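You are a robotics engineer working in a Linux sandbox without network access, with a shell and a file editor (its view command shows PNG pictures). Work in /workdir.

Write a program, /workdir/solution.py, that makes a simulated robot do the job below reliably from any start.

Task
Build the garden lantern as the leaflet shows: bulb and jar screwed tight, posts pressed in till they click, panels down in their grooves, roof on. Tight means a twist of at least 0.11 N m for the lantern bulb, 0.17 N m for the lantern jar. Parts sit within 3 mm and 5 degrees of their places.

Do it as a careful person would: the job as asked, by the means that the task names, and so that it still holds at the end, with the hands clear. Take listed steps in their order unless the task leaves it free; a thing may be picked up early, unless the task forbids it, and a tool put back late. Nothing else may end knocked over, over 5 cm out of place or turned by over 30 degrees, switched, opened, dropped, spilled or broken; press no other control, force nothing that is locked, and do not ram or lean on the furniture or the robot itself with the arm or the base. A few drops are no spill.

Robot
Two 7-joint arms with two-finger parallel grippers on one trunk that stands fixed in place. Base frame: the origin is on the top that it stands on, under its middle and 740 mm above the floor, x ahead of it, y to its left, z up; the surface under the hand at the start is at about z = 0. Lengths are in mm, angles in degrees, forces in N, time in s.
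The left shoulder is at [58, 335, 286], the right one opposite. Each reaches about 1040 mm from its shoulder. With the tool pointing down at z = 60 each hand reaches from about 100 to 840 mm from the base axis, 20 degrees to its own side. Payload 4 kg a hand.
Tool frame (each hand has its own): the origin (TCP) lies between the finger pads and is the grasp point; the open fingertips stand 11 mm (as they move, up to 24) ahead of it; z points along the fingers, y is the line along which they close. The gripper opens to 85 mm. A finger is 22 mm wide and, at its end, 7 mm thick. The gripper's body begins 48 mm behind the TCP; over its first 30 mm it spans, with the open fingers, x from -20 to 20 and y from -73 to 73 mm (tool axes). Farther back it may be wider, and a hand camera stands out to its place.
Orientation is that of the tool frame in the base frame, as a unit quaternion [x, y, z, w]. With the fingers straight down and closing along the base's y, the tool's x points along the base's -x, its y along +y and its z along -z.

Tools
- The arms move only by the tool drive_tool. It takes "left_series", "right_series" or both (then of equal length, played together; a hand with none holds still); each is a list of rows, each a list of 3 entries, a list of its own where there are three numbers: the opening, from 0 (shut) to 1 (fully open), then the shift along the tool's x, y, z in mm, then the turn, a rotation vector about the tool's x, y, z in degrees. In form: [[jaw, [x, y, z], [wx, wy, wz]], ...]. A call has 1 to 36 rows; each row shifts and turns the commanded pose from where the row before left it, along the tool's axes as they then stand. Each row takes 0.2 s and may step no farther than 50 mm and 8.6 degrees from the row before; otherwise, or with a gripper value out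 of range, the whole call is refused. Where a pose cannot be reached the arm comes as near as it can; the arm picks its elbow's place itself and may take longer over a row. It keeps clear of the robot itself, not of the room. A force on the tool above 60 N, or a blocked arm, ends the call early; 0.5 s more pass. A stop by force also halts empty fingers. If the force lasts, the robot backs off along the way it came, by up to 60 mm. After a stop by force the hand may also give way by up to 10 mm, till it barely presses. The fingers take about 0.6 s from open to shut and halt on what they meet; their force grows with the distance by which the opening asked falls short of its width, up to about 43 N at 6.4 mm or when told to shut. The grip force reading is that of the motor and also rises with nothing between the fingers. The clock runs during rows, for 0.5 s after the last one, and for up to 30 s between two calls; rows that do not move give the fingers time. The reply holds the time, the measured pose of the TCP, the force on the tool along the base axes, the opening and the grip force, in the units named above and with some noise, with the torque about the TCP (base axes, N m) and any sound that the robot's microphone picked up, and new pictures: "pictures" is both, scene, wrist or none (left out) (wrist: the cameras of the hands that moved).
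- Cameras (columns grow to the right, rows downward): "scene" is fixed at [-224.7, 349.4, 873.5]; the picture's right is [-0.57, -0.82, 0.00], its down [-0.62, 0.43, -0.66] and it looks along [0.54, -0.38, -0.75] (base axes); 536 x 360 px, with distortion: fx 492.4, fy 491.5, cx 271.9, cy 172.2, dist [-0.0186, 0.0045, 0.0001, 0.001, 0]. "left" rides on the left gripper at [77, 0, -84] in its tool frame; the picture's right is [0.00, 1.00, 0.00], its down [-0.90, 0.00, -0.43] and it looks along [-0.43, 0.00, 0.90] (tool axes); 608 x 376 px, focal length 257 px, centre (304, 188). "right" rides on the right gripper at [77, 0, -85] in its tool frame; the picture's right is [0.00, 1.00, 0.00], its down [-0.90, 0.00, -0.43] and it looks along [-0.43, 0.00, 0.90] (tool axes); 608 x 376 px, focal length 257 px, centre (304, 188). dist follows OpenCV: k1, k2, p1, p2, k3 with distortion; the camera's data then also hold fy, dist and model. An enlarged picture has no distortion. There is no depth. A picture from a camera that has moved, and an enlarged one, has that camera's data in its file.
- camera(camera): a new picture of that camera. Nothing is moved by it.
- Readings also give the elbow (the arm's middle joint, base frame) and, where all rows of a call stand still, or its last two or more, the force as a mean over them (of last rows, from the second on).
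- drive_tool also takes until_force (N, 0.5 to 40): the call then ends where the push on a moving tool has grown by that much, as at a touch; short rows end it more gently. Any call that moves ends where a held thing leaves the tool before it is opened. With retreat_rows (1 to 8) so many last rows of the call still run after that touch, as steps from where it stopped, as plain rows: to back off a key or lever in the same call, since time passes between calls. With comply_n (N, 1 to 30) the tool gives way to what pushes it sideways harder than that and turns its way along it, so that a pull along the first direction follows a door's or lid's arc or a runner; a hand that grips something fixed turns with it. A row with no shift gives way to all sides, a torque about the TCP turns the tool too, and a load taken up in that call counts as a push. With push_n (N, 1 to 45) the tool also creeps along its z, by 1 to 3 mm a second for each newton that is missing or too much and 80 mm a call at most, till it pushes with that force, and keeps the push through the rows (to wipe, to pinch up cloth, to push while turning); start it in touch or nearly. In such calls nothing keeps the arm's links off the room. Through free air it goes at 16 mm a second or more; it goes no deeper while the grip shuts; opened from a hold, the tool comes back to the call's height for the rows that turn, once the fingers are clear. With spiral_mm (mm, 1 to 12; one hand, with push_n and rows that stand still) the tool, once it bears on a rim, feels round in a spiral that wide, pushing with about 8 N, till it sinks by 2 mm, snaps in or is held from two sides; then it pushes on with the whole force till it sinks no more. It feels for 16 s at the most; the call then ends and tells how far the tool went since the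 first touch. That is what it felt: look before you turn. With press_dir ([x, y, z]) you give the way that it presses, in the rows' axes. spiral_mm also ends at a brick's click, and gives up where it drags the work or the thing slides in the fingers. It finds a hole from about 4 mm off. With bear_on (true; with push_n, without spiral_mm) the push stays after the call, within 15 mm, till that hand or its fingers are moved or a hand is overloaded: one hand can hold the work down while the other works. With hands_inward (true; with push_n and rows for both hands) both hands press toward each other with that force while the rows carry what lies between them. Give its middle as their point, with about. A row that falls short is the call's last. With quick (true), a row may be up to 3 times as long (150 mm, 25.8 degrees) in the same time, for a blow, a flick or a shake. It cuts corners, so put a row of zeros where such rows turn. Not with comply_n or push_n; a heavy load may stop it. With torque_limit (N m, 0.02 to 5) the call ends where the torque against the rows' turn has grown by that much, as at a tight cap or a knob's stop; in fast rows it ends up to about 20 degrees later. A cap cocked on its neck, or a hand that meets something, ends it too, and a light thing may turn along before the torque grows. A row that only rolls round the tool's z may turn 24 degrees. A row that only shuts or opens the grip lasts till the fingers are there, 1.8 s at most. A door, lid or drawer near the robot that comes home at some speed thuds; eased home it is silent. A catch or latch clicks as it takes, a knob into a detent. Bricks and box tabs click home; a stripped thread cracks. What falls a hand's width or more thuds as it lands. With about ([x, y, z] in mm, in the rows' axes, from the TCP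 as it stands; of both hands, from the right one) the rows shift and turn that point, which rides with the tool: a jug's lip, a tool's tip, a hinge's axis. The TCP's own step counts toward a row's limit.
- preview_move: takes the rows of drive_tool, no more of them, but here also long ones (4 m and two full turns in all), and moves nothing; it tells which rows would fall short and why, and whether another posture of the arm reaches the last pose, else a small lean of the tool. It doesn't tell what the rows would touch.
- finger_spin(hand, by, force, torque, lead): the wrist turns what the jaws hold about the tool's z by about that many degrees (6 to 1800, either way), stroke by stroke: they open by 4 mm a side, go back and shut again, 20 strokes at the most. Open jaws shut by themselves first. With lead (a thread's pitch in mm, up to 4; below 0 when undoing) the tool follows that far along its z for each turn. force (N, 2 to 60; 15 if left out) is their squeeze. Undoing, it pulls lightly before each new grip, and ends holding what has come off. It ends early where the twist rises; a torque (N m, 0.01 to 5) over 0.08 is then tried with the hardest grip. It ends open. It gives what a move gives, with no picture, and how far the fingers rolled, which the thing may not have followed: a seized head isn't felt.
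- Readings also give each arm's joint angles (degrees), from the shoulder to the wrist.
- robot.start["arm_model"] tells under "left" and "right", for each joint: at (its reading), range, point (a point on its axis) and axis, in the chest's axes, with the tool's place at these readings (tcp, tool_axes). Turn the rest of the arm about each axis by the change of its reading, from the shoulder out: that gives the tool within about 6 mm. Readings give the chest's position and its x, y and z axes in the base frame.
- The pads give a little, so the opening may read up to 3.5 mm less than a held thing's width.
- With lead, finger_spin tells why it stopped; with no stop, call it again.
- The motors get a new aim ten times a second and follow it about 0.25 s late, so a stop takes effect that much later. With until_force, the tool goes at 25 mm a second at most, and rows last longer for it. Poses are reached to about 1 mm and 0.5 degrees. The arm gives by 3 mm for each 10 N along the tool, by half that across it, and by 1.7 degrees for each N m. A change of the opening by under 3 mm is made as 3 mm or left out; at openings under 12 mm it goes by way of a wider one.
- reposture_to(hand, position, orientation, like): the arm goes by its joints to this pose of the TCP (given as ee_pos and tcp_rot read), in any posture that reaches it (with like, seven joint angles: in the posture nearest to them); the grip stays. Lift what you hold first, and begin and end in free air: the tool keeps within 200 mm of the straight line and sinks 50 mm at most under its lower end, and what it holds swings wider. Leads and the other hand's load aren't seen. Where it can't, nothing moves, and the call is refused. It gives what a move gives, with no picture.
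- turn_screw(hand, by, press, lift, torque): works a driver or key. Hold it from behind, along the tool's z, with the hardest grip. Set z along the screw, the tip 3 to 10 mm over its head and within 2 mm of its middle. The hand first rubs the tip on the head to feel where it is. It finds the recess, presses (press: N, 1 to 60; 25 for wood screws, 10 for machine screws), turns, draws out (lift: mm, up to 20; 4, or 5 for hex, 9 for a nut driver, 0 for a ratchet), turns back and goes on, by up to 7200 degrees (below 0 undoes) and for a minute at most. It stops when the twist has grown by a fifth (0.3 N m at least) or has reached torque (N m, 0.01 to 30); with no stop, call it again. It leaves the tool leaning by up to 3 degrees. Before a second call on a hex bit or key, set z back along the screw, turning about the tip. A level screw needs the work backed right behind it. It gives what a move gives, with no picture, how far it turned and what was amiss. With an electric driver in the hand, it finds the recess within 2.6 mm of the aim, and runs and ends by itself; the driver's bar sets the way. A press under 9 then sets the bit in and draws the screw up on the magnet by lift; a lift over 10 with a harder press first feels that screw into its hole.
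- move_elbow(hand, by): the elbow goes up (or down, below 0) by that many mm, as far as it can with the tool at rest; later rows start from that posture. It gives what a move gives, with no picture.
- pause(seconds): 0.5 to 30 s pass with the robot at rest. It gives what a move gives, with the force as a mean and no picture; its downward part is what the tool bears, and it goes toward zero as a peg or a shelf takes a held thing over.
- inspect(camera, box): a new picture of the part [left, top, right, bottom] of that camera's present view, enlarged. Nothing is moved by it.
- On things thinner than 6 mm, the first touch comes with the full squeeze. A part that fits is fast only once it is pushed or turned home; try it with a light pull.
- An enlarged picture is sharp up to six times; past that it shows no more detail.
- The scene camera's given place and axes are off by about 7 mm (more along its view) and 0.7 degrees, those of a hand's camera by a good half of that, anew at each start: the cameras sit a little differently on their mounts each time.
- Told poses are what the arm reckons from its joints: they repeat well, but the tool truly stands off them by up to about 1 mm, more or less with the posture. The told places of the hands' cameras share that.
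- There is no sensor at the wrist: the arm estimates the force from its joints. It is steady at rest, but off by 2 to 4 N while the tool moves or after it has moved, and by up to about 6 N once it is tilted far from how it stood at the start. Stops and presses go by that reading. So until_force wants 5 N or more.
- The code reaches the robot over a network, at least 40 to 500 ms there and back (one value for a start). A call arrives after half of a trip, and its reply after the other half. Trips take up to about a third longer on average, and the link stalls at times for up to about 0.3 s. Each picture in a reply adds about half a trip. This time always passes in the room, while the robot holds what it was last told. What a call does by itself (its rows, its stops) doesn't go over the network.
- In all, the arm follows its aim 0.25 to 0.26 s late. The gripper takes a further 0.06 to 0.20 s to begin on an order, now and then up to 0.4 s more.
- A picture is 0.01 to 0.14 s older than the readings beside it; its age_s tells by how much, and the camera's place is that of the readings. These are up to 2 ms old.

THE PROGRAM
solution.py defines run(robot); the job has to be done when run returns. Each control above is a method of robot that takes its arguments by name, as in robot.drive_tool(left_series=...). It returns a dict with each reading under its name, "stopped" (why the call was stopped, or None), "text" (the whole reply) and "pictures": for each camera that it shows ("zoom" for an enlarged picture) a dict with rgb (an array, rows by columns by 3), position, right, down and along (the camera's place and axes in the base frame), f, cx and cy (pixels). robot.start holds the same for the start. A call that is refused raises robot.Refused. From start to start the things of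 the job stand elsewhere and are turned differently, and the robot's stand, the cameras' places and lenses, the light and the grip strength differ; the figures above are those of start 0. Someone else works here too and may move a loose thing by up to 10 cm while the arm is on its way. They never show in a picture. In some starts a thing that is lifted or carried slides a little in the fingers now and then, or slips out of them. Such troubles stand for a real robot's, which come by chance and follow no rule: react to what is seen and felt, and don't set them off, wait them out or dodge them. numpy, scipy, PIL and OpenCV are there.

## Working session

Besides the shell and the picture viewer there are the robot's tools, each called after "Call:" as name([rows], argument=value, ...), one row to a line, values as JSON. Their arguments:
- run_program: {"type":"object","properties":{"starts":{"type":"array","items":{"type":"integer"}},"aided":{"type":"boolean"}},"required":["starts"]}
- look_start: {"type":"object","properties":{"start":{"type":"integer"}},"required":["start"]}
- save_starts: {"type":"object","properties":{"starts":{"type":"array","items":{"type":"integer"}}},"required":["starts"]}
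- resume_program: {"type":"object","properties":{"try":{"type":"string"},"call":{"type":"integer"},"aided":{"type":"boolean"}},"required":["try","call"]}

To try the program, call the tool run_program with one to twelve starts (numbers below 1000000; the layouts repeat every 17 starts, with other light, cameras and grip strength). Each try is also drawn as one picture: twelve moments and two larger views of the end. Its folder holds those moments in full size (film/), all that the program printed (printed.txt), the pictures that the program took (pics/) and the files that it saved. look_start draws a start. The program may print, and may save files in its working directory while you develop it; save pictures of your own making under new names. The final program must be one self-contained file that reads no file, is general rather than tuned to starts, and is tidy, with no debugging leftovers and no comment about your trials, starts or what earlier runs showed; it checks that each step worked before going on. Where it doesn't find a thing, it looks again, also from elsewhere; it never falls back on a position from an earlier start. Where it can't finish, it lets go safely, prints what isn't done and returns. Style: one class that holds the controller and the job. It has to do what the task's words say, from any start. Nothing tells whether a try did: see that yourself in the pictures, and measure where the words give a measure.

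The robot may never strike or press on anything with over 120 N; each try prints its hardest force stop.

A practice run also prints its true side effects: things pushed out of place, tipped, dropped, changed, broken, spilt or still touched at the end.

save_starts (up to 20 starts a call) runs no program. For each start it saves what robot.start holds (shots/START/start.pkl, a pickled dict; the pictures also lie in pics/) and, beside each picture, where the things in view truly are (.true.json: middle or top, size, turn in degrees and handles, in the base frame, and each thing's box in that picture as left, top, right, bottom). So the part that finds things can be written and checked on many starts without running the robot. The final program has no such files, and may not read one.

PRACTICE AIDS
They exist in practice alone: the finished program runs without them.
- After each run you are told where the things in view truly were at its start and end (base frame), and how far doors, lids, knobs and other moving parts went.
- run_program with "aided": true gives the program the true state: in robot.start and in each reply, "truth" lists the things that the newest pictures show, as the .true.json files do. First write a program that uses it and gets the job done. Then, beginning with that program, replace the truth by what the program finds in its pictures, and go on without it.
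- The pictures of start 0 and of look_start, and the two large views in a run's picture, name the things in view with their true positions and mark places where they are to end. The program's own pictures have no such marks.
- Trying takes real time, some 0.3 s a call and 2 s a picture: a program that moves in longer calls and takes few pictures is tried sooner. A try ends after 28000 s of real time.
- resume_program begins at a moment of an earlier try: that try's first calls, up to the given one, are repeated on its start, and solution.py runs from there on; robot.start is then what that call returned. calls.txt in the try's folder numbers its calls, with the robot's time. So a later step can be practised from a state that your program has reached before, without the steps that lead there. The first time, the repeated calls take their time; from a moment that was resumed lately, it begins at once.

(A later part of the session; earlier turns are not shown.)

```bash
cd /workdir && ls && wc -l src/*.py && cat src/a_head.py src/b_shapes.py
```

```text
__pycache__
build.sh
cal0.pkl
cal0.py
cal8.pkl
dbg.py
dv.py
e1.py
e2.py
e3.py
e4.py
e5.py
exlib.py
kin0.py
meas.py
mock.py
mockjob.py
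mont.py
off.py
pics
pv.py
runs
shots
show_truth.py
solution.py
src
start0
t1.py
t2.py
v
   73 src/a_head.py
  107 src/b_shapes.py
  276 src/c_arm.py
  194 src/d_vision.py
  117 src/e_find.py
  115 src/f_look.py
  140 src/g_grasp.py
 1022 total
"""Builds the garden lantern with two arms. Lengths in mm, angles in degrees, poses as 4 x 4 matrices."""
from types import SimpleNamespace as Record

import cv2
import numpy as np
from scipy import ndimage
from scipy.optimize import least_squares
from scipy.spatial import ConvexHull
from scipy.spatial.transform import Rotation

HANDS = ("left", "right")
OTHER = {"left": "right", "right": "left"}
SIDE = {"left": 1, "right": -1}
X, Y, Z = np.eye(3)
FULL_OPEN = 85.0


def shift(x=0.0, y=0.0, z=0.0):
    pose = np.eye(4)
    pose[:3, 3] = x, y, z
    return pose


def turn(axis, degrees):
    pose = np.eye(4)
    pose[:3, :3] = Rotation.from_rotvec(np.multiply(axis, degrees), degrees=True).as_matrix()
    return pose


def unit(v):
    return v / np.maximum(np.linalg.norm(v, axis=-1, keepdims=True), 1e-9)


def frame(origin, z, x):
    """The pose at origin with this z axis and its x axis as near to x as can be."""
    pose = shift(*origin)
    pose[:3, 2] = unit(np.asarray(z, float))
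    pose[:3, 1] = unit(np.cross(pose[:3, 2], x))
    pose[:3, 0] = np.cross(pose[:3, 1], pose[:3, 2])
    return pose


def inverse(pose):
    return np.linalg.inv(pose)


def apply(pose, points):
    return np.asarray(points, float) @ pose[:3, :3].T + pose[:3, 3]


def rotvec(pose):
    return Rotation.from_matrix(pose[..., :3, :3]).as_rotvec(degrees=True)


def gap(a, b):
    """Distance and angle between two poses."""
    return np.linalg.norm(a[:3, 3] - b[:3, 3]), np.linalg.norm(rotvec(inverse(a) @ b))


def between(a, b, step, angle):
    """Evenly spaced poses on the straight way from a (left out) to b."""
    far, turned = gap(a, b)
    count = int(max(1, np.ceil(far / step), np.ceil(turned / angle)))
    spin = rotvec(inverse(a) @ b)
    return [shift(*(b[:3, 3] - a[:3, 3]) * s) @ a @ turn(spin, s) for s in np.arange(1, count + 1) / count]


def grid(*axes):
    return np.stack(np.meshgrid(*axes, indexing="ij"), -1).reshape(-1, len(axes)).astype(float)


DOWN = turn(Y, 180)
CAMERA = frame([77, 0, -85], Z, Y) @ turn(X, -25.5)  # a hand's camera in its tool frame, as designed

# How the colour changes outward across a thing's edge; ANY stands for any change.
DARK, WHITE, ANY = (1 / 3, 1 / 3, 1 / 3), (0, 0, -1), (0, 0, 0)


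def solid(points, tone=ANY):
    """A convex piece of a thing. One without a tone is not looked for in pictures."""
    points = np.asarray(points, float)
    low, high = points.min(0), points.max(0)
    planes = np.vstack([ConvexHull(points).equations, np.c_[np.eye(3), -high], np.c_[-np.eye(3), low]])
    return Record(points=points, planes=np.unique(planes.round(4), axis=0), low=low, high=high, tone=tone)


def square(side, z):
    return np.array([[1, 1, 0], [-1, 1, 0], [-1, -1, 0], [1, -1, 0]]) * side / 2 + Z * z


def circle(diameter, z, count=24):
    angles = np.linspace(0, 2 * np.pi, count, endpoint=False)
    return np.c_[np.cos(angles), np.sin(angles), 0 * angles] * diameter / 2 + Z * z


def stack(section, *levels, tone=ANY):
    """A convex piece through squares or circles given as (size, z)."""
    return solid(np.vstack([section(*level) for level in levels]), tone)


def shape(*solids, marks=(), balls=()):
    """A thing: convex pieces, further outlines on it as (polygon, tone), and balls that cover it."""
    points = np.vstack([piece.points for piece in solids])
    return Record(solids=solids, marks=marks, balls=np.array(balls, float), points=points,
                  low=points.min(0), high=points.max(0))


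BOARD_TOP, DECK, COLLAR_TOP, SOCKET_TOP = 9.0, 46.0, 58.5, 78.5
HOLES = square(90, DECK)
PANEL_FACE = [(x * a, y, z * b) for a, b in ((40.6, 53.5), (38.3, 56)) for x, y, z in grid([-1, 1], [-1.5, 1.5], [-1, 1])]

# Parts have their origin in their middle and z upward as they stand in the lantern; the rest stand on their origin.
SHAPES = {
    "plinth": shape(stack(square, (132, 0), (132, 27), tone=None), stack(square, (120, 27), (120, DECK), tone=None),
                    stack(circle, (52, DECK), (52, COLLAR_TOP), tone=None),
                    stack(circle, (27, DECK), (27, SOCKET_TOP), tone=None),
                    marks=[(square(120, DECK), ANY), (circle(26.6, SOCKET_TOP), WHITE)]
                    + [(square(10.4, 0) + hole, DARK) for hole in HOLES]),
    "bulb": shape(stack(circle, (16, -11.2), (31.2, 5), (31.2, 15.5), (28.8, 21.5), (22, 26.5), (12, 29.9), (2, 31),
                        tone=WHITE),
                  stack(circle, (5.4, -31), (12.8, -26.5), (12.8, -11.2)),
                  balls=[[0, 0, 15, 16], [0, 0, 3, 16], [0, 0, -14, 8], [0, 0, -24, 7]]),
    "jar": shape(stack(circle, (43, -35), (51.6, -25), (51.6, 45.5), (48, 47.5)), stack(circle, (43.5, -47.5), (43.5, -35)),
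                 balls=grid([0], [0], [-27, -9, 9, 27], [29])),
    "post": shape(stack(square, (16, -48.5), (16, 63.5), (13, 66.5), tone=DARK),
                  stack(square, (8, -66.5), (10, -64.5), (10, -48.5), tone=DARK),
                  balls=grid([0], [0], np.linspace(-57, 57, 9), [12])),
    "panel": shape(solid(PANEL_FACE), balls=grid([-35, -12, 12, 35], [0], [-50, -25, 0, 25, 50], [8])),
    "roof": shape(stack(square, (136, -27.5), (136, -24.5), (22, 9), tone=DARK),
                  stack(square, (116, -35.5), (116, -27.5), tone=DARK),
                  stack(circle, (20, 9), (20, 30), tone=DARK), stack(circle, (25, 30), (25, 35.5), tone=DARK),
                  balls=grid([-55, -18, 18, 55], [-55, -18, 18, 55], [-22], [18])),
    "board": shape(solid(grid([-140, 140], [-110, 110], [0, BOARD_TOP]))),
    "racks": shape(*[solid(grid([x - 11, x + 11], [-5, 95], [BOARD_TOP, 31])) for x in (-90, -30, 30, 90)],
                   solid(np.vstack([circle(29, BOARD_TOP), circle(29, 25)]) - [70, 70, 0])),
    "stands": shape(*[solid(grid([-108, -82], [y - 13, y + 13], [BOARD_TOP, 28])) for y in (-81, -27, 27, 81)]),
    "leaflet": shape(solid([(x, y, z) for x, z in ((-96.5, 0), (54, 265), (96.5, 0)) for y in (-210, 210)], WHITE)),
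    "mast": shape(stack(circle, (88, 0), (88, 85)), solid(grid([-125, 78], [-27, 27], [75, 105])),
                  solid(np.vstack([circle(60, 100), circle(60, 900) - 170 * X]))),
    "foot": shape(stack(circle, (100, 0), (100, 100))),
    "unseen": shape(solid(grid([100, 800], [-700, 700], [0, 150])), solid(grid([560, 800], [-700, 700], [0, 270]))),
    "wall": shape(solid(grid([125, 300], [-1500, 1500], [0, 2000])), solid(grid([-1500, 300], [680, 900], [0, 2000]))),
}

LYING = turn(Y, -90)  # the thing's x points up
FLAT = turn(X, 90)  # the thing's y points up


def resting(cue, cut, height, band, spread, posture=np.eye(4), turns=360):
    """A way for a thing to rest: the cue that shows it, the height at which its section is looked for, the height of
    its origin, the width of free space round it, how exact a find is, and the turn after which it looks the same."""
    return Record(cue=cue, cut=cut, pose=shift(z=height) @ posture, band=band, spread=spread, turns=turns)


RESTS = {
    "plinth": [resting("foreign", 44, 0, 14, [4, 4, 1, 0.2, 0.2, 3], turns=90)],
    "leaflet": [resting("foreign", 4, 0, 20, [8, 8, 1, 0.2, 0.2, 1.5])],
    "board": [resting("board", 8, 0, 16, [5, 5, 0.5, 0.1, 0.1, 2], turns=180)],
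    "roof": [resting("dark", 19, 44.5, 12, [4, 4, 2, 4, 4, 3], turns=90)],
    "post": [resting("dark", 134, 76.5, 10, [3, 3, 1, 0.7, 0.7, 15], turns=90),
             resting("dark", 12, 12, 8, [5, 3, 5, 3, 3, 5], LYING)],
    "panel": [resting("pale", 119, 65, 8, [4, 2, 1, 0.7, 0.7, 3], turns=180),
              resting("pale", 7, 7, 10, [4, 5, 4, 3, 3, 3], FLAT, 180)],
    "bulb": [resting("white", 20, 20, 8, [5, 3, 4, 8, 8, 0.01], LYING)],
    "jar": [resting("glass", 30, 30, 10, [5, 3, 4, 5, 2, 0.01], LYING),
            resting("glass", 97, 52, 10, [3, 3, 5, 1, 1, 0.01], turns=1)],
}

# How a part is held. From its top: its width there, how far the fingertips reach down it, and the step between rolls.
# Lying: its width, how far the fingertips pass its middle, the places along it, and the leans round its axis.
GRIPS = {
    "bulb": Record(width=31.2, depth=32, roll=30, across=31.2, past=11, along=(8, 3), leans=(0, 10, -10, 20, -20)),
    "jar": Record(width=51.6, depth=28, roll=30, across=51.6, past=17, along=(0, -12, 12), leans=(0, 12, -12, 24, -24)),
    "post": Record(width=16, depth=30, roll=90, across=16, past=5.5, along=(0, -20, 15), leans=(0,)),
    "panel": Record(width=3, depth=20, roll=180, across=81.2, past=1, along=(0, -20), leans=(0,)),
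    "roof": Record(width=25, depth=19, roll=30),
}
COUNTS = {"roof": 1, "post": 4, "panel": 4, "bulb": 1, "jar": 1}
SLOTS = {"racks": ("panel", [shift(x, 45, 65) @ turn(Z, 90) for x in (-90, -30, 30, 90)]),
         "stands": ("post", [shift(-95, y, 76.5) for y in (-81, -27, 27, 81)])}
```

```bash
cd /workdir && cat src/c_arm.py
```

```text
class LanternBuilder:
    def __init__(self, robot):
        self.robot = robot
        self.start = robot.start
        self.now = dict(robot.start)
        self.opening = {hand: FULL_OPEN for hand in HANDS}
        self.held = {hand: None for hand in HANDS}
        self.mount = {hand: CAMERA for hand in HANDS}
        self.offset = {hand: np.zeros(3) for hand in HANDS}  # from a hand's told places to the common ones
        self.aim = {hand: self.pose(hand) for hand in HANDS}
        self.things = []
        self.survey = []
        self.random = np.random.default_rng(0)

    # ---------------------------------------------------------------- readings

    def call(self, control, **arguments):
        reply = getattr(self.robot, control)(**arguments)
        self.now.update(reply)
        return reply

    def pose(self, hand):
        pose = shift(*self.offset[hand] + self.now[hand + "_ee_pos"])
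        pose[:3, :3] = Rotation.from_quat(self.now[hand + "_tcp_rot"]).as_matrix()
        return pose

    def joints(self, hand):
        return np.array(self.now[hand + "_joint angles"], float)

    def width(self, hand):
        return float(self.now[hand + "_grip_width"])

    def force(self, hand):
        return np.array(self.now[hand + "_contact_force"], float)

    # ---------------------------------------------------------------- arm model

    def forward(self, hand, postures):
        """Tool poses, joint places and joint axes for a batch of postures."""
        model = self.start["arm_model"][hand]
        chest = shift(*self.offset[hand] + self.start["chest position"])
        chain = np.tile(chest, (len(postures), 1, 1))
        angles = np.radians(postures - model["at"])
        points, axes = [], []
        for point, axis, angle in zip(np.array(model["point"]), unit(np.array(model["axis"])), angles.T):
            points.append(chain[:, :3, :3] @ point + chain[:, :3, 3])
            axes.append(chain[:, :3, :3] @ axis)
            twist = np.zeros((4, 4))
            twist[:3, :3] = np.cross(np.eye(3), axis)
            twist[:3, 3] = -twist[:3, :3] @ point
            angle = angle[:, None, None]
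            chain = chain @ (np.eye(4) + np.sin(angle) * twist + (1 - np.cos(angle)) * (twist @ twist))
        tool = frame(model["tcp"], model["tool_axes"][2], model["tool_axes"][0])
        return chain @ tool, np.stack(points, 1), np.stack(axes, 1)

    def step_toward(self, hand, postures, goal, damping=1e-5):
        """One least-motion step toward a tool pose, as the controller takes it, and the error before it."""
        tool, points, axes = self.forward(hand, postures)
        jacobian = np.concatenate([np.cross(axes, tool[:, None, :3, 3] - points) / 1000, axes], 2)
        error = np.hstack([(goal[:3, 3] - tool[:, :3, 3]) / 1000,
                           np.radians(rotvec(goal[:3, :3] @ tool[:, :3, :3].transpose(0, 2, 1)))])
        square = jacobian.transpose(0, 2, 1) @ jacobian + damping * np.eye(6)
        change = np.degrees(jacobian @ np.linalg.solve(square, error[..., None]))[..., 0]
        change /= np.maximum(1, np.abs(change).max(1, keepdims=True) / 30)
        return postures + change, np.linalg.norm(error, axis=1)

    def limits(self, hand):
        return np.array(self.start["arm_model"][hand]["range"], float).T

    def postures_for(self, hand, goal, count=120):
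        """Postures that put the tool at a pose."""
        low, high = self.limits(hand)
        postures = self.random.uniform(low + 20, high - 20, (count, 7))
        postures[:, 1] *= 0.6
        postures[:count // 3] = self.joints(hand) + self.random.normal(0, 25, (count // 3, 7))
        for damping in [1e-2] * 12 + [1e-4] * 12:
            postures, error = self.step_toward(hand, postures, goal, damping)
            postures = np.clip((postures + 180) % 360 - 180, low + 4, high - 4)
        return postures[error < 1e-3]

    def follow(self, hand, postures, poses):
        """How postures go on along straight moves through poses: the tracks and their room to the joint ends."""
        low, high = self.limits(hand)
        track, room = [postures], np.full(len(postures), np.inf)
        for a, b in zip(poses, poses[1:]):
            for pose in between(a, b, 20, 6):
                for _ in range(2):
                    postures, error = self.step_toward(hand, postures, pose)
                room[(error > 0.015) | (np.abs(postures - track[-1]).max(1) > 16)] = -1
                track.append(postures)
        track = np.array(track)
        return track, np.minimum(room, np.minimum(track - low, high - track).min((0, 2)))

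    # ---------------------------------------------------------------- clearance

    @staticmethod
    def fingertip(width):
        """How far the fingertips stand ahead of the TCP at an opening."""
        return np.sqrt(57.15 ** 2 - (width / 2 - 5) ** 2) - 32.7

    def hand_balls(self, width):
        """The hand as balls (x, y, z, radius) in the tool frame."""
        half, tip = width / 2, self.fingertip(width)
        outer = np.linspace([half + 23, tip - 53], [57 + width / 10, -65 - width * 0.29], 5)
        inner = np.linspace([half + 8, tip - 49], [13, -80], 5)
        finger = np.vstack([grid([-7.5, 0, 7.5], [half + 3.5], tip - np.array([3, 10, 18, 26, 34]), [4]),
                            grid([-3, 3], [half + 9], tip - np.array([10, 19, 28, 37]), [5]),
                            [[x, y, z, 8] for x in (-10, 10) for y, z in np.vstack([outer, inner])],
                            [[0, 12, -65, 17], [0, 26, -84, 18], [56, 28, -151, 21]]])
        body = [[0, 0, -125, 43], [0, 0, -160, 42], [0, 0, -195, 41], [-42, 0, -95, 19], [-42, 0, -112, 19],
                [81, 0, -99, 20], [55, 0, -116, 12], [56, 0, -151, 21]]
        return np.vstack([finger, finger * [1, -1, 1, 1], body])

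    def load_balls(self, hand):
        thing = self.held[hand]
        if thing is None:
            return np.zeros((0, 4))
        balls = SHAPES[thing.kind].balls
        return np.column_stack([apply(thing.in_hand, balls[:, :3]), balls[:, 3]])

    @staticmethod
    def arm_balls(tool, points):
        """Centres of balls of 50 mm radius along column (4), upper arm (7), forearm (6) and wrist (2)."""
        foot = points[:, 0] * [1, 1, 0]
        flange = tool[:, :3, 3] - 230 * tool[:, :3, 2]
        corners = [foot, points[:, 1], points[:, 3], points[:, 5], flange]
        return np.concatenate([np.linspace(a, b, count + 1, axis=1)[:, 1:]
                               for a, b, count in zip(corners, corners[1:], (4, 7, 6, 2))], 1)

    def distance(self, points, skip=(), table=True):
        """Distance from points to the nearest thing that stands in the room."""
        nearest = points[..., 2].copy() if table else np.full(points.shape[:-1], np.inf)
        for thing in self.things:
            if any(thing is other for other in (*skip, *self.held.values())):
                continue
            form = SHAPES[thing.kind]
            local = apply(inverse(thing.pose), points)
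            near = ((local > form.low - 120) & (local < form.high + 120)).all(-1)
            for piece in form.solids:
                depth = (local[near] @ piece.planes[:, :3].T + piece.planes[:, 3]).max(1)
                nearest[near] = np.minimum(nearest[near], depth)
        return nearest

    def hand_clearance(self, poses, balls, skip=(), table=True):
        poses = np.asarray(poses)
        centres = balls[:, :3] @ poses[:, :3, :3].transpose(0, 2, 1) + poses[:, None, :3, 3]
        return (self.distance(centres, skip, table) - balls[:, 3]).min(1)

    def clearance(self, hand, postures, with_hand=True):
        """Room round an arm: to the things, to the other arm and to itself."""
        def apart(a, a_radii, b, b_radii):
            square = (a ** 2).sum(-1)[..., None] + (b ** 2).sum(-1)[..., None, :] - 2 * a @ np.swapaxes(b, -1, -2)
            return (np.sqrt(np.abs(square)) - np.reshape(a_radii, (-1, 1)) - b_radii).min((1, 2))

        other = OTHER[hand]
        tool, points, _ = self.forward(other, self.joints(other)[None])
        theirs = np.vstack([self.hand_balls(self.width(other)), self.load_balls(other)])
        centres = np.vstack([self.arm_balls(tool, points)[0], apply(tool[0], theirs[:, :3])])
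        radii = np.r_[np.full(19, 65.0), theirs[:, 3]]
        tool, points, _ = self.forward(hand, postures)
        arm = self.arm_balls(tool, points)
        mine = np.vstack([self.hand_balls(self.width(hand)), self.load_balls(hand)])
        placed = mine[:, :3] @ tool[:, :3, :3].transpose(0, 2, 1) + tool[:, None, :3, 3]
        room = [self.distance(arm[:, 4:]).min(1) - 50, apart(arm[:, 4:], 50, centres, radii),
                apart(placed, mine[:, 3], arm[:, :10], 55)]
        if with_hand:
            room += [self.hand_clearance(tool, mine), apart(placed, mine[:, 3], centres, radii)]
        return np.min(room, 0)

    # ---------------------------------------------------------------- moves

    def rate_postures(self, hand, postures, poses):
        """The cost of beginning straight moves through poses in each posture; infinite where they fail."""
        track, room = self.follow(hand, postures, poses)
        cost = np.full(len(postures), np.inf)
        usable = np.flatnonzero(room > 3)
        if len(usable):
            track = track[np.unique(np.linspace(0, len(track) - 1, 5).astype(int))][:, usable]
            free = self.clearance(hand, track.reshape(-1, 7), with_hand=False).reshape(len(track), -1).min(0)
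            elbow = self.forward(hand, track[-1])[1][:, 3]
            cost[usable] = (np.where(free > 12, 0, np.inf) + 2 * np.maximum(0, 60 - free)
                            + 6 * np.maximum(0, 20 - room[usable])
                            + 0.4 * np.maximum(0, 300 - SIDE[hand] * elbow[:, 1])
                            + 0.4 * np.maximum(0, 500 - elbow[:, 2]))
        return cost

    def choose_postures(self, hand, poses):
        """Postures for poses[0] from which straight moves lead through the others, best first, with their costs."""
        postures = self.postures_for(hand, poses[0])
        if not len(postures):
            return postures, np.zeros(0)
        cost = self.rate_postures(hand, postures, poses) + 0.3 * np.linalg.norm(postures - self.joints(hand), axis=1)
        order = np.argsort(cost)[:np.isfinite(cost).sum()]
        return postures[order], cost[order]

    def route(self, hand, goal):
        """Corners of a clear way in joint space to a posture, or None."""
        start = self.joints(hand)
        ends = self.clearance(hand, np.array([start, goal])) - 3

        def clear(a, b):
            way = np.linspace(a, b, int(np.abs(b - a).max() / 3) + 2)
            need = np.minimum(ends[0] + 0.3 * np.abs(way - start).max(1), ends[1] + 0.3 * np.abs(way - goal).max(1))
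            need = np.minimum(need, 35)
            return all((self.clearance(hand, way[part]) >= need[part]).all() for part in (np.s_[::5], np.s_[:]))

        if clear(start, goal):
            return [goal]
        low, high = self.limits(hand)
        spread = np.linspace(8, 60, 300)[:, None] * self.random.normal(size=(300, 7))
        vias = np.clip(start + (goal - start) * self.random.uniform(0, 1, (300, 1)) + spread, low + 8, high - 8)
        for via in vias[self.clearance(hand, vias) > 50][:80]:
            if clear(start, via) and clear(via, goal):
                return [via, goal]
        return None

    def travel(self, hand, *poses):
        """Goes through free air to poses[0], in a posture fit for straight moves through the other poses."""
        postures, costs = self.choose_postures(hand, poses)
        track, room = self.follow(hand, self.joints(hand)[None], [self.pose(hand), poses[0]])
        if room[0] > 3 and self.rate_postures(hand, track[-1], poses)[0] < min(costs, default=1e3) + 40:
            free = self.clearance(hand, track[:, 0])
            if free.min() >= min(25, free[0] - 2, free[-1] - 2):
                self.line(hand, poses[0])
                if gap(self.pose(hand), poses[0])[0] < 5:
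                    return
        for goal in postures[:6]:
            corners = self.route(hand, goal)
            if corners and all(self.swing(hand, corner) for corner in corners):
                self.line(hand, poses[0])
                return
        raise RuntimeError(f"the {hand} hand finds no way to {poses[0][:3, 3].round()}")

    def swing(self, hand, goal):
        """Moves by the joints to a posture; tells whether it got there."""
        start = self.joints(hand)
        way = np.linspace(start, goal, int(np.abs(goal - start).max() / 50) + 2)[1:]
        for posture, pose in zip(way, self.forward(hand, way)[0]):
            try:
                self.call("reposture_to", hand=hand, position=(pose[:3, 3] - self.offset[hand]).tolist(),
                          orientation=Rotation.from_matrix(pose[:3, :3]).as_quat().tolist(), like=posture.tolist())
            except self.robot.Refused:
                return False
            self.aim[hand] = pose
            if self.now["stopped"] or np.abs(self.joints(hand) - posture).max() > 25:
                self.aim[hand] = self.pose(hand)
                return False
        return True

    def rows(self, hand, poses, step, angle):
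        rows, last = [], self.aim[hand]
        for goal in poses:
            for pose in between(last, goal, step, angle):
                change = inverse(last) @ pose
                rows.append([self.opening[hand] / FULL_OPEN, change[:3, 3].tolist(), rotvec(change).tolist()])
                last = pose
        return rows

    def line(self, hand, *poses, step=35.0, angle=7.0, rest=2, **options):
        """Straight moves through poses, then rows at rest; returns why the move was stopped, or None."""
        rows = self.rows(hand, poses + poses[-1:] * rest, step, angle)
        for first in range(0, len(rows), 36):
            self.call("drive_tool", **{hand + "_series": rows[first:first + 36]}, **options)
            if self.now["stopped"]:
                break
        far, turned = gap(self.pose(hand), poses[-1])
        on_course = not self.now["stopped"] and not {"push_n", "comply_n"} & set(options) and far < 15 and turned < 4
        self.aim[hand] = poses[-1] if on_course else self.pose(hand)
        return self.now["stopped"]

    def grip(self, hand, opening):
        self.opening[hand] = float(np.clip(opening, 0, FULL_OPEN))
        self.line(hand, self.aim[hand], rest=1)
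        return self.width(hand)
```

```bash
cd /workdir && cat src/d_vision.py src/e_find.py
```

```text
    # ---------------------------------------------------------------- pictures

    def picture(self, hand, box):
        """An enlarged picture of a box of a hand's camera, with all that is needed to measure in it."""
        shot = self.robot.inspect(camera=hand, box=[int(round(edge)) for edge in box])["pictures"]["zoom"]
        tool = frame(self.now[hand + "_ee_pos"], shot["along"], shot["right"])
        tool[:3, :3] = tool[:3, :3] @ CAMERA[:3, :3].T
        robot = []
        for each in HANDS:
            arm = self.arm_balls(*self.forward(each, self.joints(each)[None])[:2])[0, :4 if each == hand else None]
            balls = self.hand_balls(self.width(each))
            robot += [np.c_[arm, np.full(len(arm), 50)], np.c_[apply(self.pose(each), balls[:, :3]), balls[:, 3] + 2]]
        return Record(hand=hand, tool=tool, f=shot["f"], centre=np.array([shot["cx"], shot["cy"]]) - 0.5,
                      rgb=cv2.GaussianBlur(shot["rgb"].astype(np.float32), (0, 0), 0.7), robot=np.vstack(robot))

    def picture_of(self, hand, points, margin=12):
        """An enlarged picture that just holds these points and a margin in mm round them."""
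        local = apply(inverse(self.pose(hand) @ self.mount[hand]), points)
        lens = self.start["pictures"][hand]
        scale = lens["f"] / np.maximum(local[:, 2:], 30)
        size = np.array(lens["rgb"].shape[1::-1])
        pixels = local[:, :2] * scale + [lens["cx"], lens["cy"]]
        low, high = np.clip([(pixels - margin * scale).min(0), (pixels + margin * scale).max(0)], 0, size)
        half = size / 2 * np.clip(((high - low) / size).max(), 1 / 6, 0.9)
        middle = np.clip((low + high) / 2, half, size - half)
        return self.picture(hand, [*middle - half, *middle + half])

    def eye(self, view):
        return shift(*self.offset[view.hand]) @ view.tool @ self.mount[view.hand]

    def project(self, view, points):
        local = apply(inverse(self.eye(view)), points)
        return local[..., :2] / np.maximum(local[..., 2:], 1) * view.f + view.centre

    @staticmethod
    def sample(image, pixels, outside=np.nan):
        pixels = np.clip(pixels, -5, 5000).astype(np.float32)
        return cv2.remap(image, pixels[..., 0], pixels[..., 1], cv2.INTER_LINEAR, borderValue=[outside] * 4)

    @staticmethod
    def viewpoint(target, far, bearing, slant):
        """The tool pose whose camera looks at target, clear of the fingers, toward bearing and slant from plumb."""
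        pose = turn(Z, bearing) @ turn(Y, 10 - slant) @ DOWN
        camera = pose @ CAMERA
        return shift(*target - camera[:3, :3] @ unit(np.array([0, -0.27, 1])) * far - camera[:3, 3]) @ pose

    # ---------------------------------------------------------------- fitting shapes to edges

    def outline(self, thing, pose, view):
        """Points on the edges that a thing would show: in its own frame, as pixels, their normals and tones."""
        form, origin = SHAPES[thing.kind], self.eye(view)[:3, 3]
        loops = [(polygon, tone, -1) for polygon, tone in form.marks]
        for number, piece in enumerate(form.solids):
            if piece.tone is not None:
                corners = self.project(view, apply(pose, piece.points)).astype(np.float32)
                loops.append((piece.points[cv2.convexHull(corners, returnPoints=False)[:, 0]], piece.tone, number))
        found = []
        for polygon, tone, number in loops:
            corners = self.project(view, apply(pose, polygon))
            sides = np.roll(corners, -1, 0) - corners
            ends = np.r_[0, np.cumsum(np.linalg.norm(sides, axis=1) + 1e-6)]
            count = int(np.clip(2.5 * np.sqrt(ends[-1]), 8, 200))
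            at = np.interp((np.arange(count) + 0.5) / count * ends[-1], ends, np.arange(len(ends)))
            side = at.astype(int)
            points = polygon[side] + (np.roll(polygon, -1, 0) - polygon)[side] * (at - side)[:, None]
            sense = np.sign(cv2.contourArea(corners.astype(np.float32), oriented=True))
            found.append(np.c_[points, unit(sides[side, ::-1]) * [sense, -sense], np.tile([*tone, number], (count, 1))])
        found = np.vstack(found)
        pixels = self.project(view, apply(pose, found[:, :3]))
        keep = ((pixels > 4) & (pixels < np.array(view.rgb.shape[1::-1]) - 5)).all(1)
        found, pixels = found[keep], pixels[keep]
        keep = ~self.hidden(thing, pose, view, apply(pose, found[:, :3]) - origin, found[:, 8])
        return found[keep, :3], pixels[keep], found[keep, 3:5], found[keep, 5:8]

    def hidden(self, thing, pose, view, rays, owners):
        """Which rays to a thing's edges are blocked, or go on into something that looks the same."""
        origin = self.eye(view)[:3, 3]
        is_dark = SHAPES[thing.kind].solids[0].tone == DARK
        balls = view.robot[:, :3] - origin
        along = unit(rays) @ balls.T
        lengths = np.linalg.norm(rays, axis=1, keepdims=True)
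        blocked = ((along > 45) & (along < lengths + 150 * is_dark)
                   & ((balls ** 2).sum(1) - along ** 2 < view.robot[:, 3] ** 2)).any(1)
        for other in [thing] + [each for each in self.things if each is not thing and each.kind != "unseen"]:
            back = inverse(pose if other is thing else self.place_of(other))
            start, ways = apply(back, origin), rays @ back[:3, :3].T
            for number, piece in enumerate(SHAPES[other.kind].solids):
                growth = -0.3 if other is thing or other.kind in ("board", "plinth") else 1.0
                rates = ways @ piece.planes[:, :3].T + 1e-9
                times = (growth - piece.planes[:, :3] @ start - piece.planes[:, 3]) / rates
                enter = np.where(rates < 0, times, 0).max(1)
                meets = np.maximum(enter, 0) < np.where(rates > 0, times, np.inf).min(1)
                if other is thing:
                    blocked |= meets & (owners != number) & ((enter < 1) | (owners >= 0))
                else:
                    blocked |= meets & ((enter < 1) | (is_dark and piece.tone == DARK))
        return blocked

    def place_of(self, thing):
        for hand in HANDS:
            if self.held[hand] is thing:
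                return self.pose(hand) @ thing.in_hand
        return thing.pose

    def edges(self, thing, pose, view, reach):
        """The picture's strongest edges within reach (mm) across a thing's outline, and how its pose moves that."""
        points, pixels, normals, tones = self.outline(thing, pose, view)
        if len(points) < 8:
            return None
        scale = np.linalg.norm(apply(pose, points) - self.eye(view)[:3, 3], axis=1) / view.f
        span = int(max(5, reach / np.median(scale)))
        across = np.arange(-span - 1, span + 2)
        path = pixels[:, None] + across[:, None] * normals[:, None]
        profile = np.mean([self.sample(view.rgb, path + along * normals[:, None, ::-1] * [1, -1])
                           for along in (-2, -1, 0, 1, 2)], 0)
        change = np.nan_to_num(profile[:, 2:] - profile[:, :-2])
        rise = np.where(tones.any(1)[:, None], (change * tones[:, None]).sum(2), np.linalg.norm(change, axis=2) / 1.5)
        before, middle, after = rise[:, :-2], rise[:, 1:-1], rise[:, 2:]
        peaks = np.where((middle > before) & (middle >= after) & (middle > 0), middle, 0)
        places = across[2:-2] + np.clip((after - before) / np.maximum(4 * middle - 2 * before - 2 * after, 1e-6), -1, 1)
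        best = np.argsort(-peaks, axis=1)[:, :6]
        peaks = np.take_along_axis(peaks, best, 1)
        moved = [self.project(view, apply(pose @ self.nudge(step), points)) for step in np.eye(6) * 0.01]
        return Record(view=view, points=points, pixels=pixels, normals=normals, scale=scale,
                      offsets=np.take_along_axis(places, best, 1) * scale[:, None],
                      strengths=0.7 * peaks ** 2 / (peaks ** 2 + 5 ** 2) + 0.3 * peaks / (peaks.max(1, keepdims=True) + 3),
                      slopes=(((np.array(moved) - pixels) * normals).sum(2) * scale / 0.01).T)

    @staticmethod
    def nudge(change):
        return shift(*change[:3]) @ turn(change[3:6], 1)

    def fit(self, thing, guess, views, spread):
        """Fits a thing's pose to the edges in views.

        spread tells how far off the guess may be, along and about its own axes. The answer holds the pose, the share
        of the outline that lies on edges (score) and those edges.
        """
        spread, pose = np.array(spread, float), guess
        size = np.abs(SHAPES[thing.kind].points).max(0)
        levers = np.hypot(np.roll(size, 1), np.roll(size, 2))
        reach = 2 * np.hypot(spread[:3].max(), (np.radians(spread[3:]) * levers).max()) + 2
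        for stage, reach in enumerate((reach, reach / 3 + 1.5, 1.5)):
            seen = [edges for edges in (self.edges(thing, pose, view, reach) for view in views) if edges]
            if not seen:
                return Record(pose=guess, score=0.0, seen=[])
            offsets, strengths, slopes, scale = (np.concatenate([getattr(edges, name) for edges in seen])
                                                 for name in ("offsets", "strengths", "slopes", "scale"))
            drift = inverse(guess) @ pose
            drift = np.r_[drift[:3, 3], rotvec(drift)]
            change = np.zeros(6)
            if stage < 2:
                change = self.search(offsets, strengths, slopes, reach, spread / 3 ** stage, drift, spread)
            for blur in np.geomspace(reach / 8, reach / 20, 8):
                misses = (offsets - (slopes @ change)[:, None]) / np.hypot(blur + 0.2, scale)[:, None]
                votes = strengths * np.exp(-misses ** 2 / 2)
                weights, targets = votes.max(1), offsets[np.arange(len(votes)), votes.argmax(1)]
                weighted = slopes.T * weights * 300 / len(weights)
                change = np.linalg.solve(weighted @ slopes + np.diag(spread ** -2), weighted @ targets - drift / spread ** 2)
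            pose = pose @ self.nudge(change)
        parts = np.cumsum([len(edges.points) for edges in seen])[:-1]
        for edges, target, weight in zip(seen, np.split(targets, parts), np.split(weights, parts)):
            edges.targets, edges.weights = edges.pixels + edges.normals * (target / edges.scale)[:, None], weight
        return Record(pose=pose, score=float(weights.mean()), seen=seen)

    def search(self, offsets, strengths, slopes, reach, width, drift, spread):
        """The small change of pose that puts most of an outline on edges, by a narrowing random search."""
        bins = np.linspace(-reach, reach, 81)
        tries = self.random.normal(size=(3000, 6)) * width
        tries[0] = 0
        for blur in reach / np.array([8, 12, 18, 25]):
            table = (strengths[..., None] * np.exp(-((offsets[..., None] - bins) / (blur + 0.2)) ** 2 / 2)).max(1)
            index = np.clip(tries @ slopes.T * (40 / reach) + 40.5, 0, 80).astype(int)
            score = table[np.arange(len(table)), index].mean(1) - 0.004 * (((tries + drift) / spread) ** 2).sum(1)
            best = tries[np.argsort(-score)[:40]]
            tries = np.vstack([best, best.repeat(25, 0) + self.random.normal(size=(1000, 6)) * width * 2 * blur / reach])
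        return best[0]

    def calibrate(self, hand, fits):
        """Finds how a hand's camera sits from fits of one thing seen from several sides; returns that thing's pose."""
        seen = [edges for fit in fits for edges in fit.seen]

        def misses(change):
            self.mount[hand], pose = CAMERA @ self.nudge(change), fits[0].pose @ self.nudge(change[6:])
            return np.concatenate([((self.project(edges.view, apply(pose, edges.points)) - edges.targets)
                                    * edges.normals).sum(1) * edges.scale * edges.weights for edges in seen]
                                  + [change[:3] / 8, change[3:6] * 2, pose[2:3, 3]])

        change = least_squares(misses, np.zeros(12)).x
        change = least_squares(misses, change, loss="soft_l1", f_scale=0.2).x
        self.mount[hand] = CAMERA @ self.nudge(change)
        print('calib', hand, change[:6].round(2), np.abs(misses(change)).mean().round(3))  #DBG
        return fits[0].pose @ self.nudge(change[6:])

    # ---------------------------------------------------------------- finding things on the table

    def cover(self, view, kinds):
        """The pixels of a view that known things of these kinds take up; of a board, only its rim."""
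        mask = np.zeros(view.rgb.shape[:2], np.uint8)
        for thing in self.things:
            for piece in SHAPES[thing.kind].solids if thing.kind in kinds else ():
                corners = np.clip(self.project(view, apply(self.place_of(thing), piece.points)), -2e4, 2e4)
                hull = cv2.convexHull(corners.astype(np.int32))
                cv2.polylines(mask, [hull], True, 1, 11 if thing.kind == "board" else 7)
                if thing.kind != "board":
                    cv2.fillConvexPoly(mask, hull, 1)
        depths = apply(inverse(self.eye(view)), view.robot[:, :3])[:, 2]
        for ball, depth in zip(view.robot[depths > 60], depths[depths > 60]):
            cv2.circle(mask, self.project(view, ball[:3]).astype(int).tolist(), int(ball[3] * view.f / depth), 1, -1)
        return mask > 0

    def cue(self, view, name, wood):
        """How much each pixel looks like the named stuff, from 0 to 1, or NaN where something else is in the way."""
        def ramp(values, low, high):
            return np.clip((values - low) / (high - low), 0, 1)

        rgb = cv2.GaussianBlur(view.rgb, (0, 0), 0.6)
        tint = (rgb[..., 0] - rgb[..., 2]) / (rgb[..., 0] + rgb[..., 2] + 10) - wood
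        light = rgb.mean(2) / np.median(rgb.mean(2)[np.abs(tint) <= max(0.02, np.percentile(np.abs(tint), 2))])
        neutral = ramp(tint, -0.035, -0.07)
        screens = ()
        if name == "foreign":
            cue = np.maximum(neutral, ramp(tint, 0.12, 0.16))
        elif name == "board":
            cue = ramp(cv2.GaussianBlur(tint, (0, 0), 1.5), 0.018, 0.04)
            cue[ndimage.binary_dilation((neutral > 0.2) | (light < 0.7), iterations=3)] = np.nan
        elif name == "glass":
            grey = view.rgb.mean(2)
            detail = np.abs(grey - cv2.medianBlur(grey.astype(np.uint8), 9) - 0.5) / (grey + 30)
            cue = cv2.dilate(ramp(cv2.GaussianBlur(detail, (0, 0), 0.8), 0.008, 0.03), np.ones((3, 3)))
            screens = set(SHAPES) - {"wall", "unseen", "jar"}
        else:
            cue = neutral * {"dark": ramp(light, 0.95, 0.8), "pale": ramp(light, 0.6, 0.85),
                             "white": ramp(light, 1.1, 1.35)}[name]
            screens = ("plinth", "leaflet", "mast", "foot", "roof") + {"dark": ("panel",), "pale": ("post",),
                                                               "white": ("panel", "post")}[name]
        cue[self.cover(view, screens)] = np.nan
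        return cue.astype(np.float32)

    @staticmethod
    def template(kind, rest, yaw):
        """A resting thing's section in cells of 2 mm: weights for where its cue shows and for the band round it."""
        points = []
        for piece in SHAPES[kind].solids[:1] if kind == "bulb" else SHAPES[kind].solids:
            corners = apply(turn(Z, yaw) @ rest.pose, piece.points) - Z * rest.cut
            over, under = corners[corners[:, 2] > 0, None], corners[None, corners[:, 2] <= 0]
            points.append((over + (under - over) * over[..., 2:] / (over - under)[..., 2:]).reshape(-1, 3)[:, :2] / 2)
        half = int(np.abs(np.vstack(points)).max() + rest.band / 2 + 3)
        inside = np.zeros((2 * half + 1,) * 2, np.uint8)
        for section in filter(len, points):
            cv2.fillConvexPoly(inside, cv2.convexHull(((section[:, ::-1] + half) * 16).astype(np.int32)), 1, shift=4)
        away = ndimage.distance_transform_edt(1 - inside) * 2
        band = (away > 2) & (away <= rest.band + 2)
        if rest.cue == "glass":
            inside = inside & ~ndimage.binary_erosion(inside, iterations=2)
        return (inside / inside.sum()).astype(np.float32), (band / band.sum()).astype(np.float32)

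    def candidates(self, kind, rest, views, count):
        """Where on the table the views agree best on a thing's section: (score, pose), best first."""
        cells = grid(np.arange(0, 720, 2), np.arange(-620, 620, 2), [rest.cut]).reshape(360, 620, 3)
        layers = []
        for view in views:
            same = np.concatenate([each.rgb[::6, ::6] for each in self.survey + views if each.hand == view.hand])
            wood = np.median((same[..., 0] - same[..., 2]) / (same[..., 0] + same[..., 2] + 10))
            layers.append(self.sample(self.cue(view, rest.cue, wood), self.project(view, cells)))
        witnesses = np.isfinite(layers).sum(0)
        mean = np.nansum(layers, 0) / np.maximum(witnesses, 1)
        agreed = mean if rest.cue in ("glass", "board") else (np.fmin.reduce(layers) + mean ** 3) / 2
        present = np.where(witnesses > 0, agreed, 0.3 if kind in ("board", "leaflet") else 0.1).astype(np.float32)
        best, yaws = np.full(present.shape, -1.0), np.zeros(present.shape)
        radius = np.abs(apply(rest.pose, SHAPES[kind].points)[:, :2]).max()
        for yaw in np.arange(0, rest.turns, np.clip(400 / radius, 3, 15)):
            if kind == "leaflet" and 30 < yaw < 330:
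                continue  # it faces the robot
            inside, band = self.template(kind, rest, yaw)
            score = cv2.filter2D(present, -1, inside - band, borderType=cv2.BORDER_CONSTANT)
            yaws[score > best] = yaw
            best = np.maximum(best, score)
        peaks = np.argwhere((best == ndimage.maximum_filter(best, 17)) & (best > 0.12))
        peaks = sorted(map(tuple, peaks), key=lambda cell: -best[cell])[:count]
        return [(best[cell], shift(*cells[cell][:2]) @ turn(Z, yaws[cell]) @ rest.pose) for cell in peaks]

    def fit_either_end(self, thing, guess, views, spread):
        """Like fit; a long thing that lies is also tried the other way round."""
        guesses = [guess]
        if thing.kind != "panel" and abs(guess[2, 2]) < 0.7:
            guesses.append(guess @ turn(X, 180) @ shift(z=-20 * (thing.kind == "bulb")))
        return max((self.fit(thing, each, views, spread) for each in guesses), key=lambda fit: fit.score)

    def find(self, kind, views, count=1):
        """Looks for things of a kind that are not known yet, and adds up to count of them to the known things."""
        finds = []
        for rest in RESTS[kind]:
            for score, pose in self.candidates(kind, rest, views, 3 + count + len(self.all_of(kind))):
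                thing = Record(kind=kind, pose=pose, fitted=False)
                fit = self.fit_either_end(thing, pose, views, rest.spread)
                thing.pose, thing.belief = fit.pose, score * fit.score
                thing.dbg = (round(float(score), 2), round(fit.score, 2))  #DBG
                finds.append(thing)
        added = []
        self.dbg = finds  #DBG
        for thing in sorted(finds, key=lambda each: -each.belief):
            is_new = all(gap(thing.pose, other.pose)[0] > (150 if kind == "board" else 25) for other in self.all_of(kind))
            if is_new and thing.belief > 0.1 and len(added) < count:
                added.append(thing)
                self.things.append(thing)
        return added

    def all_of(self, kind):
        return [thing for thing in self.things if thing.kind == kind]
```

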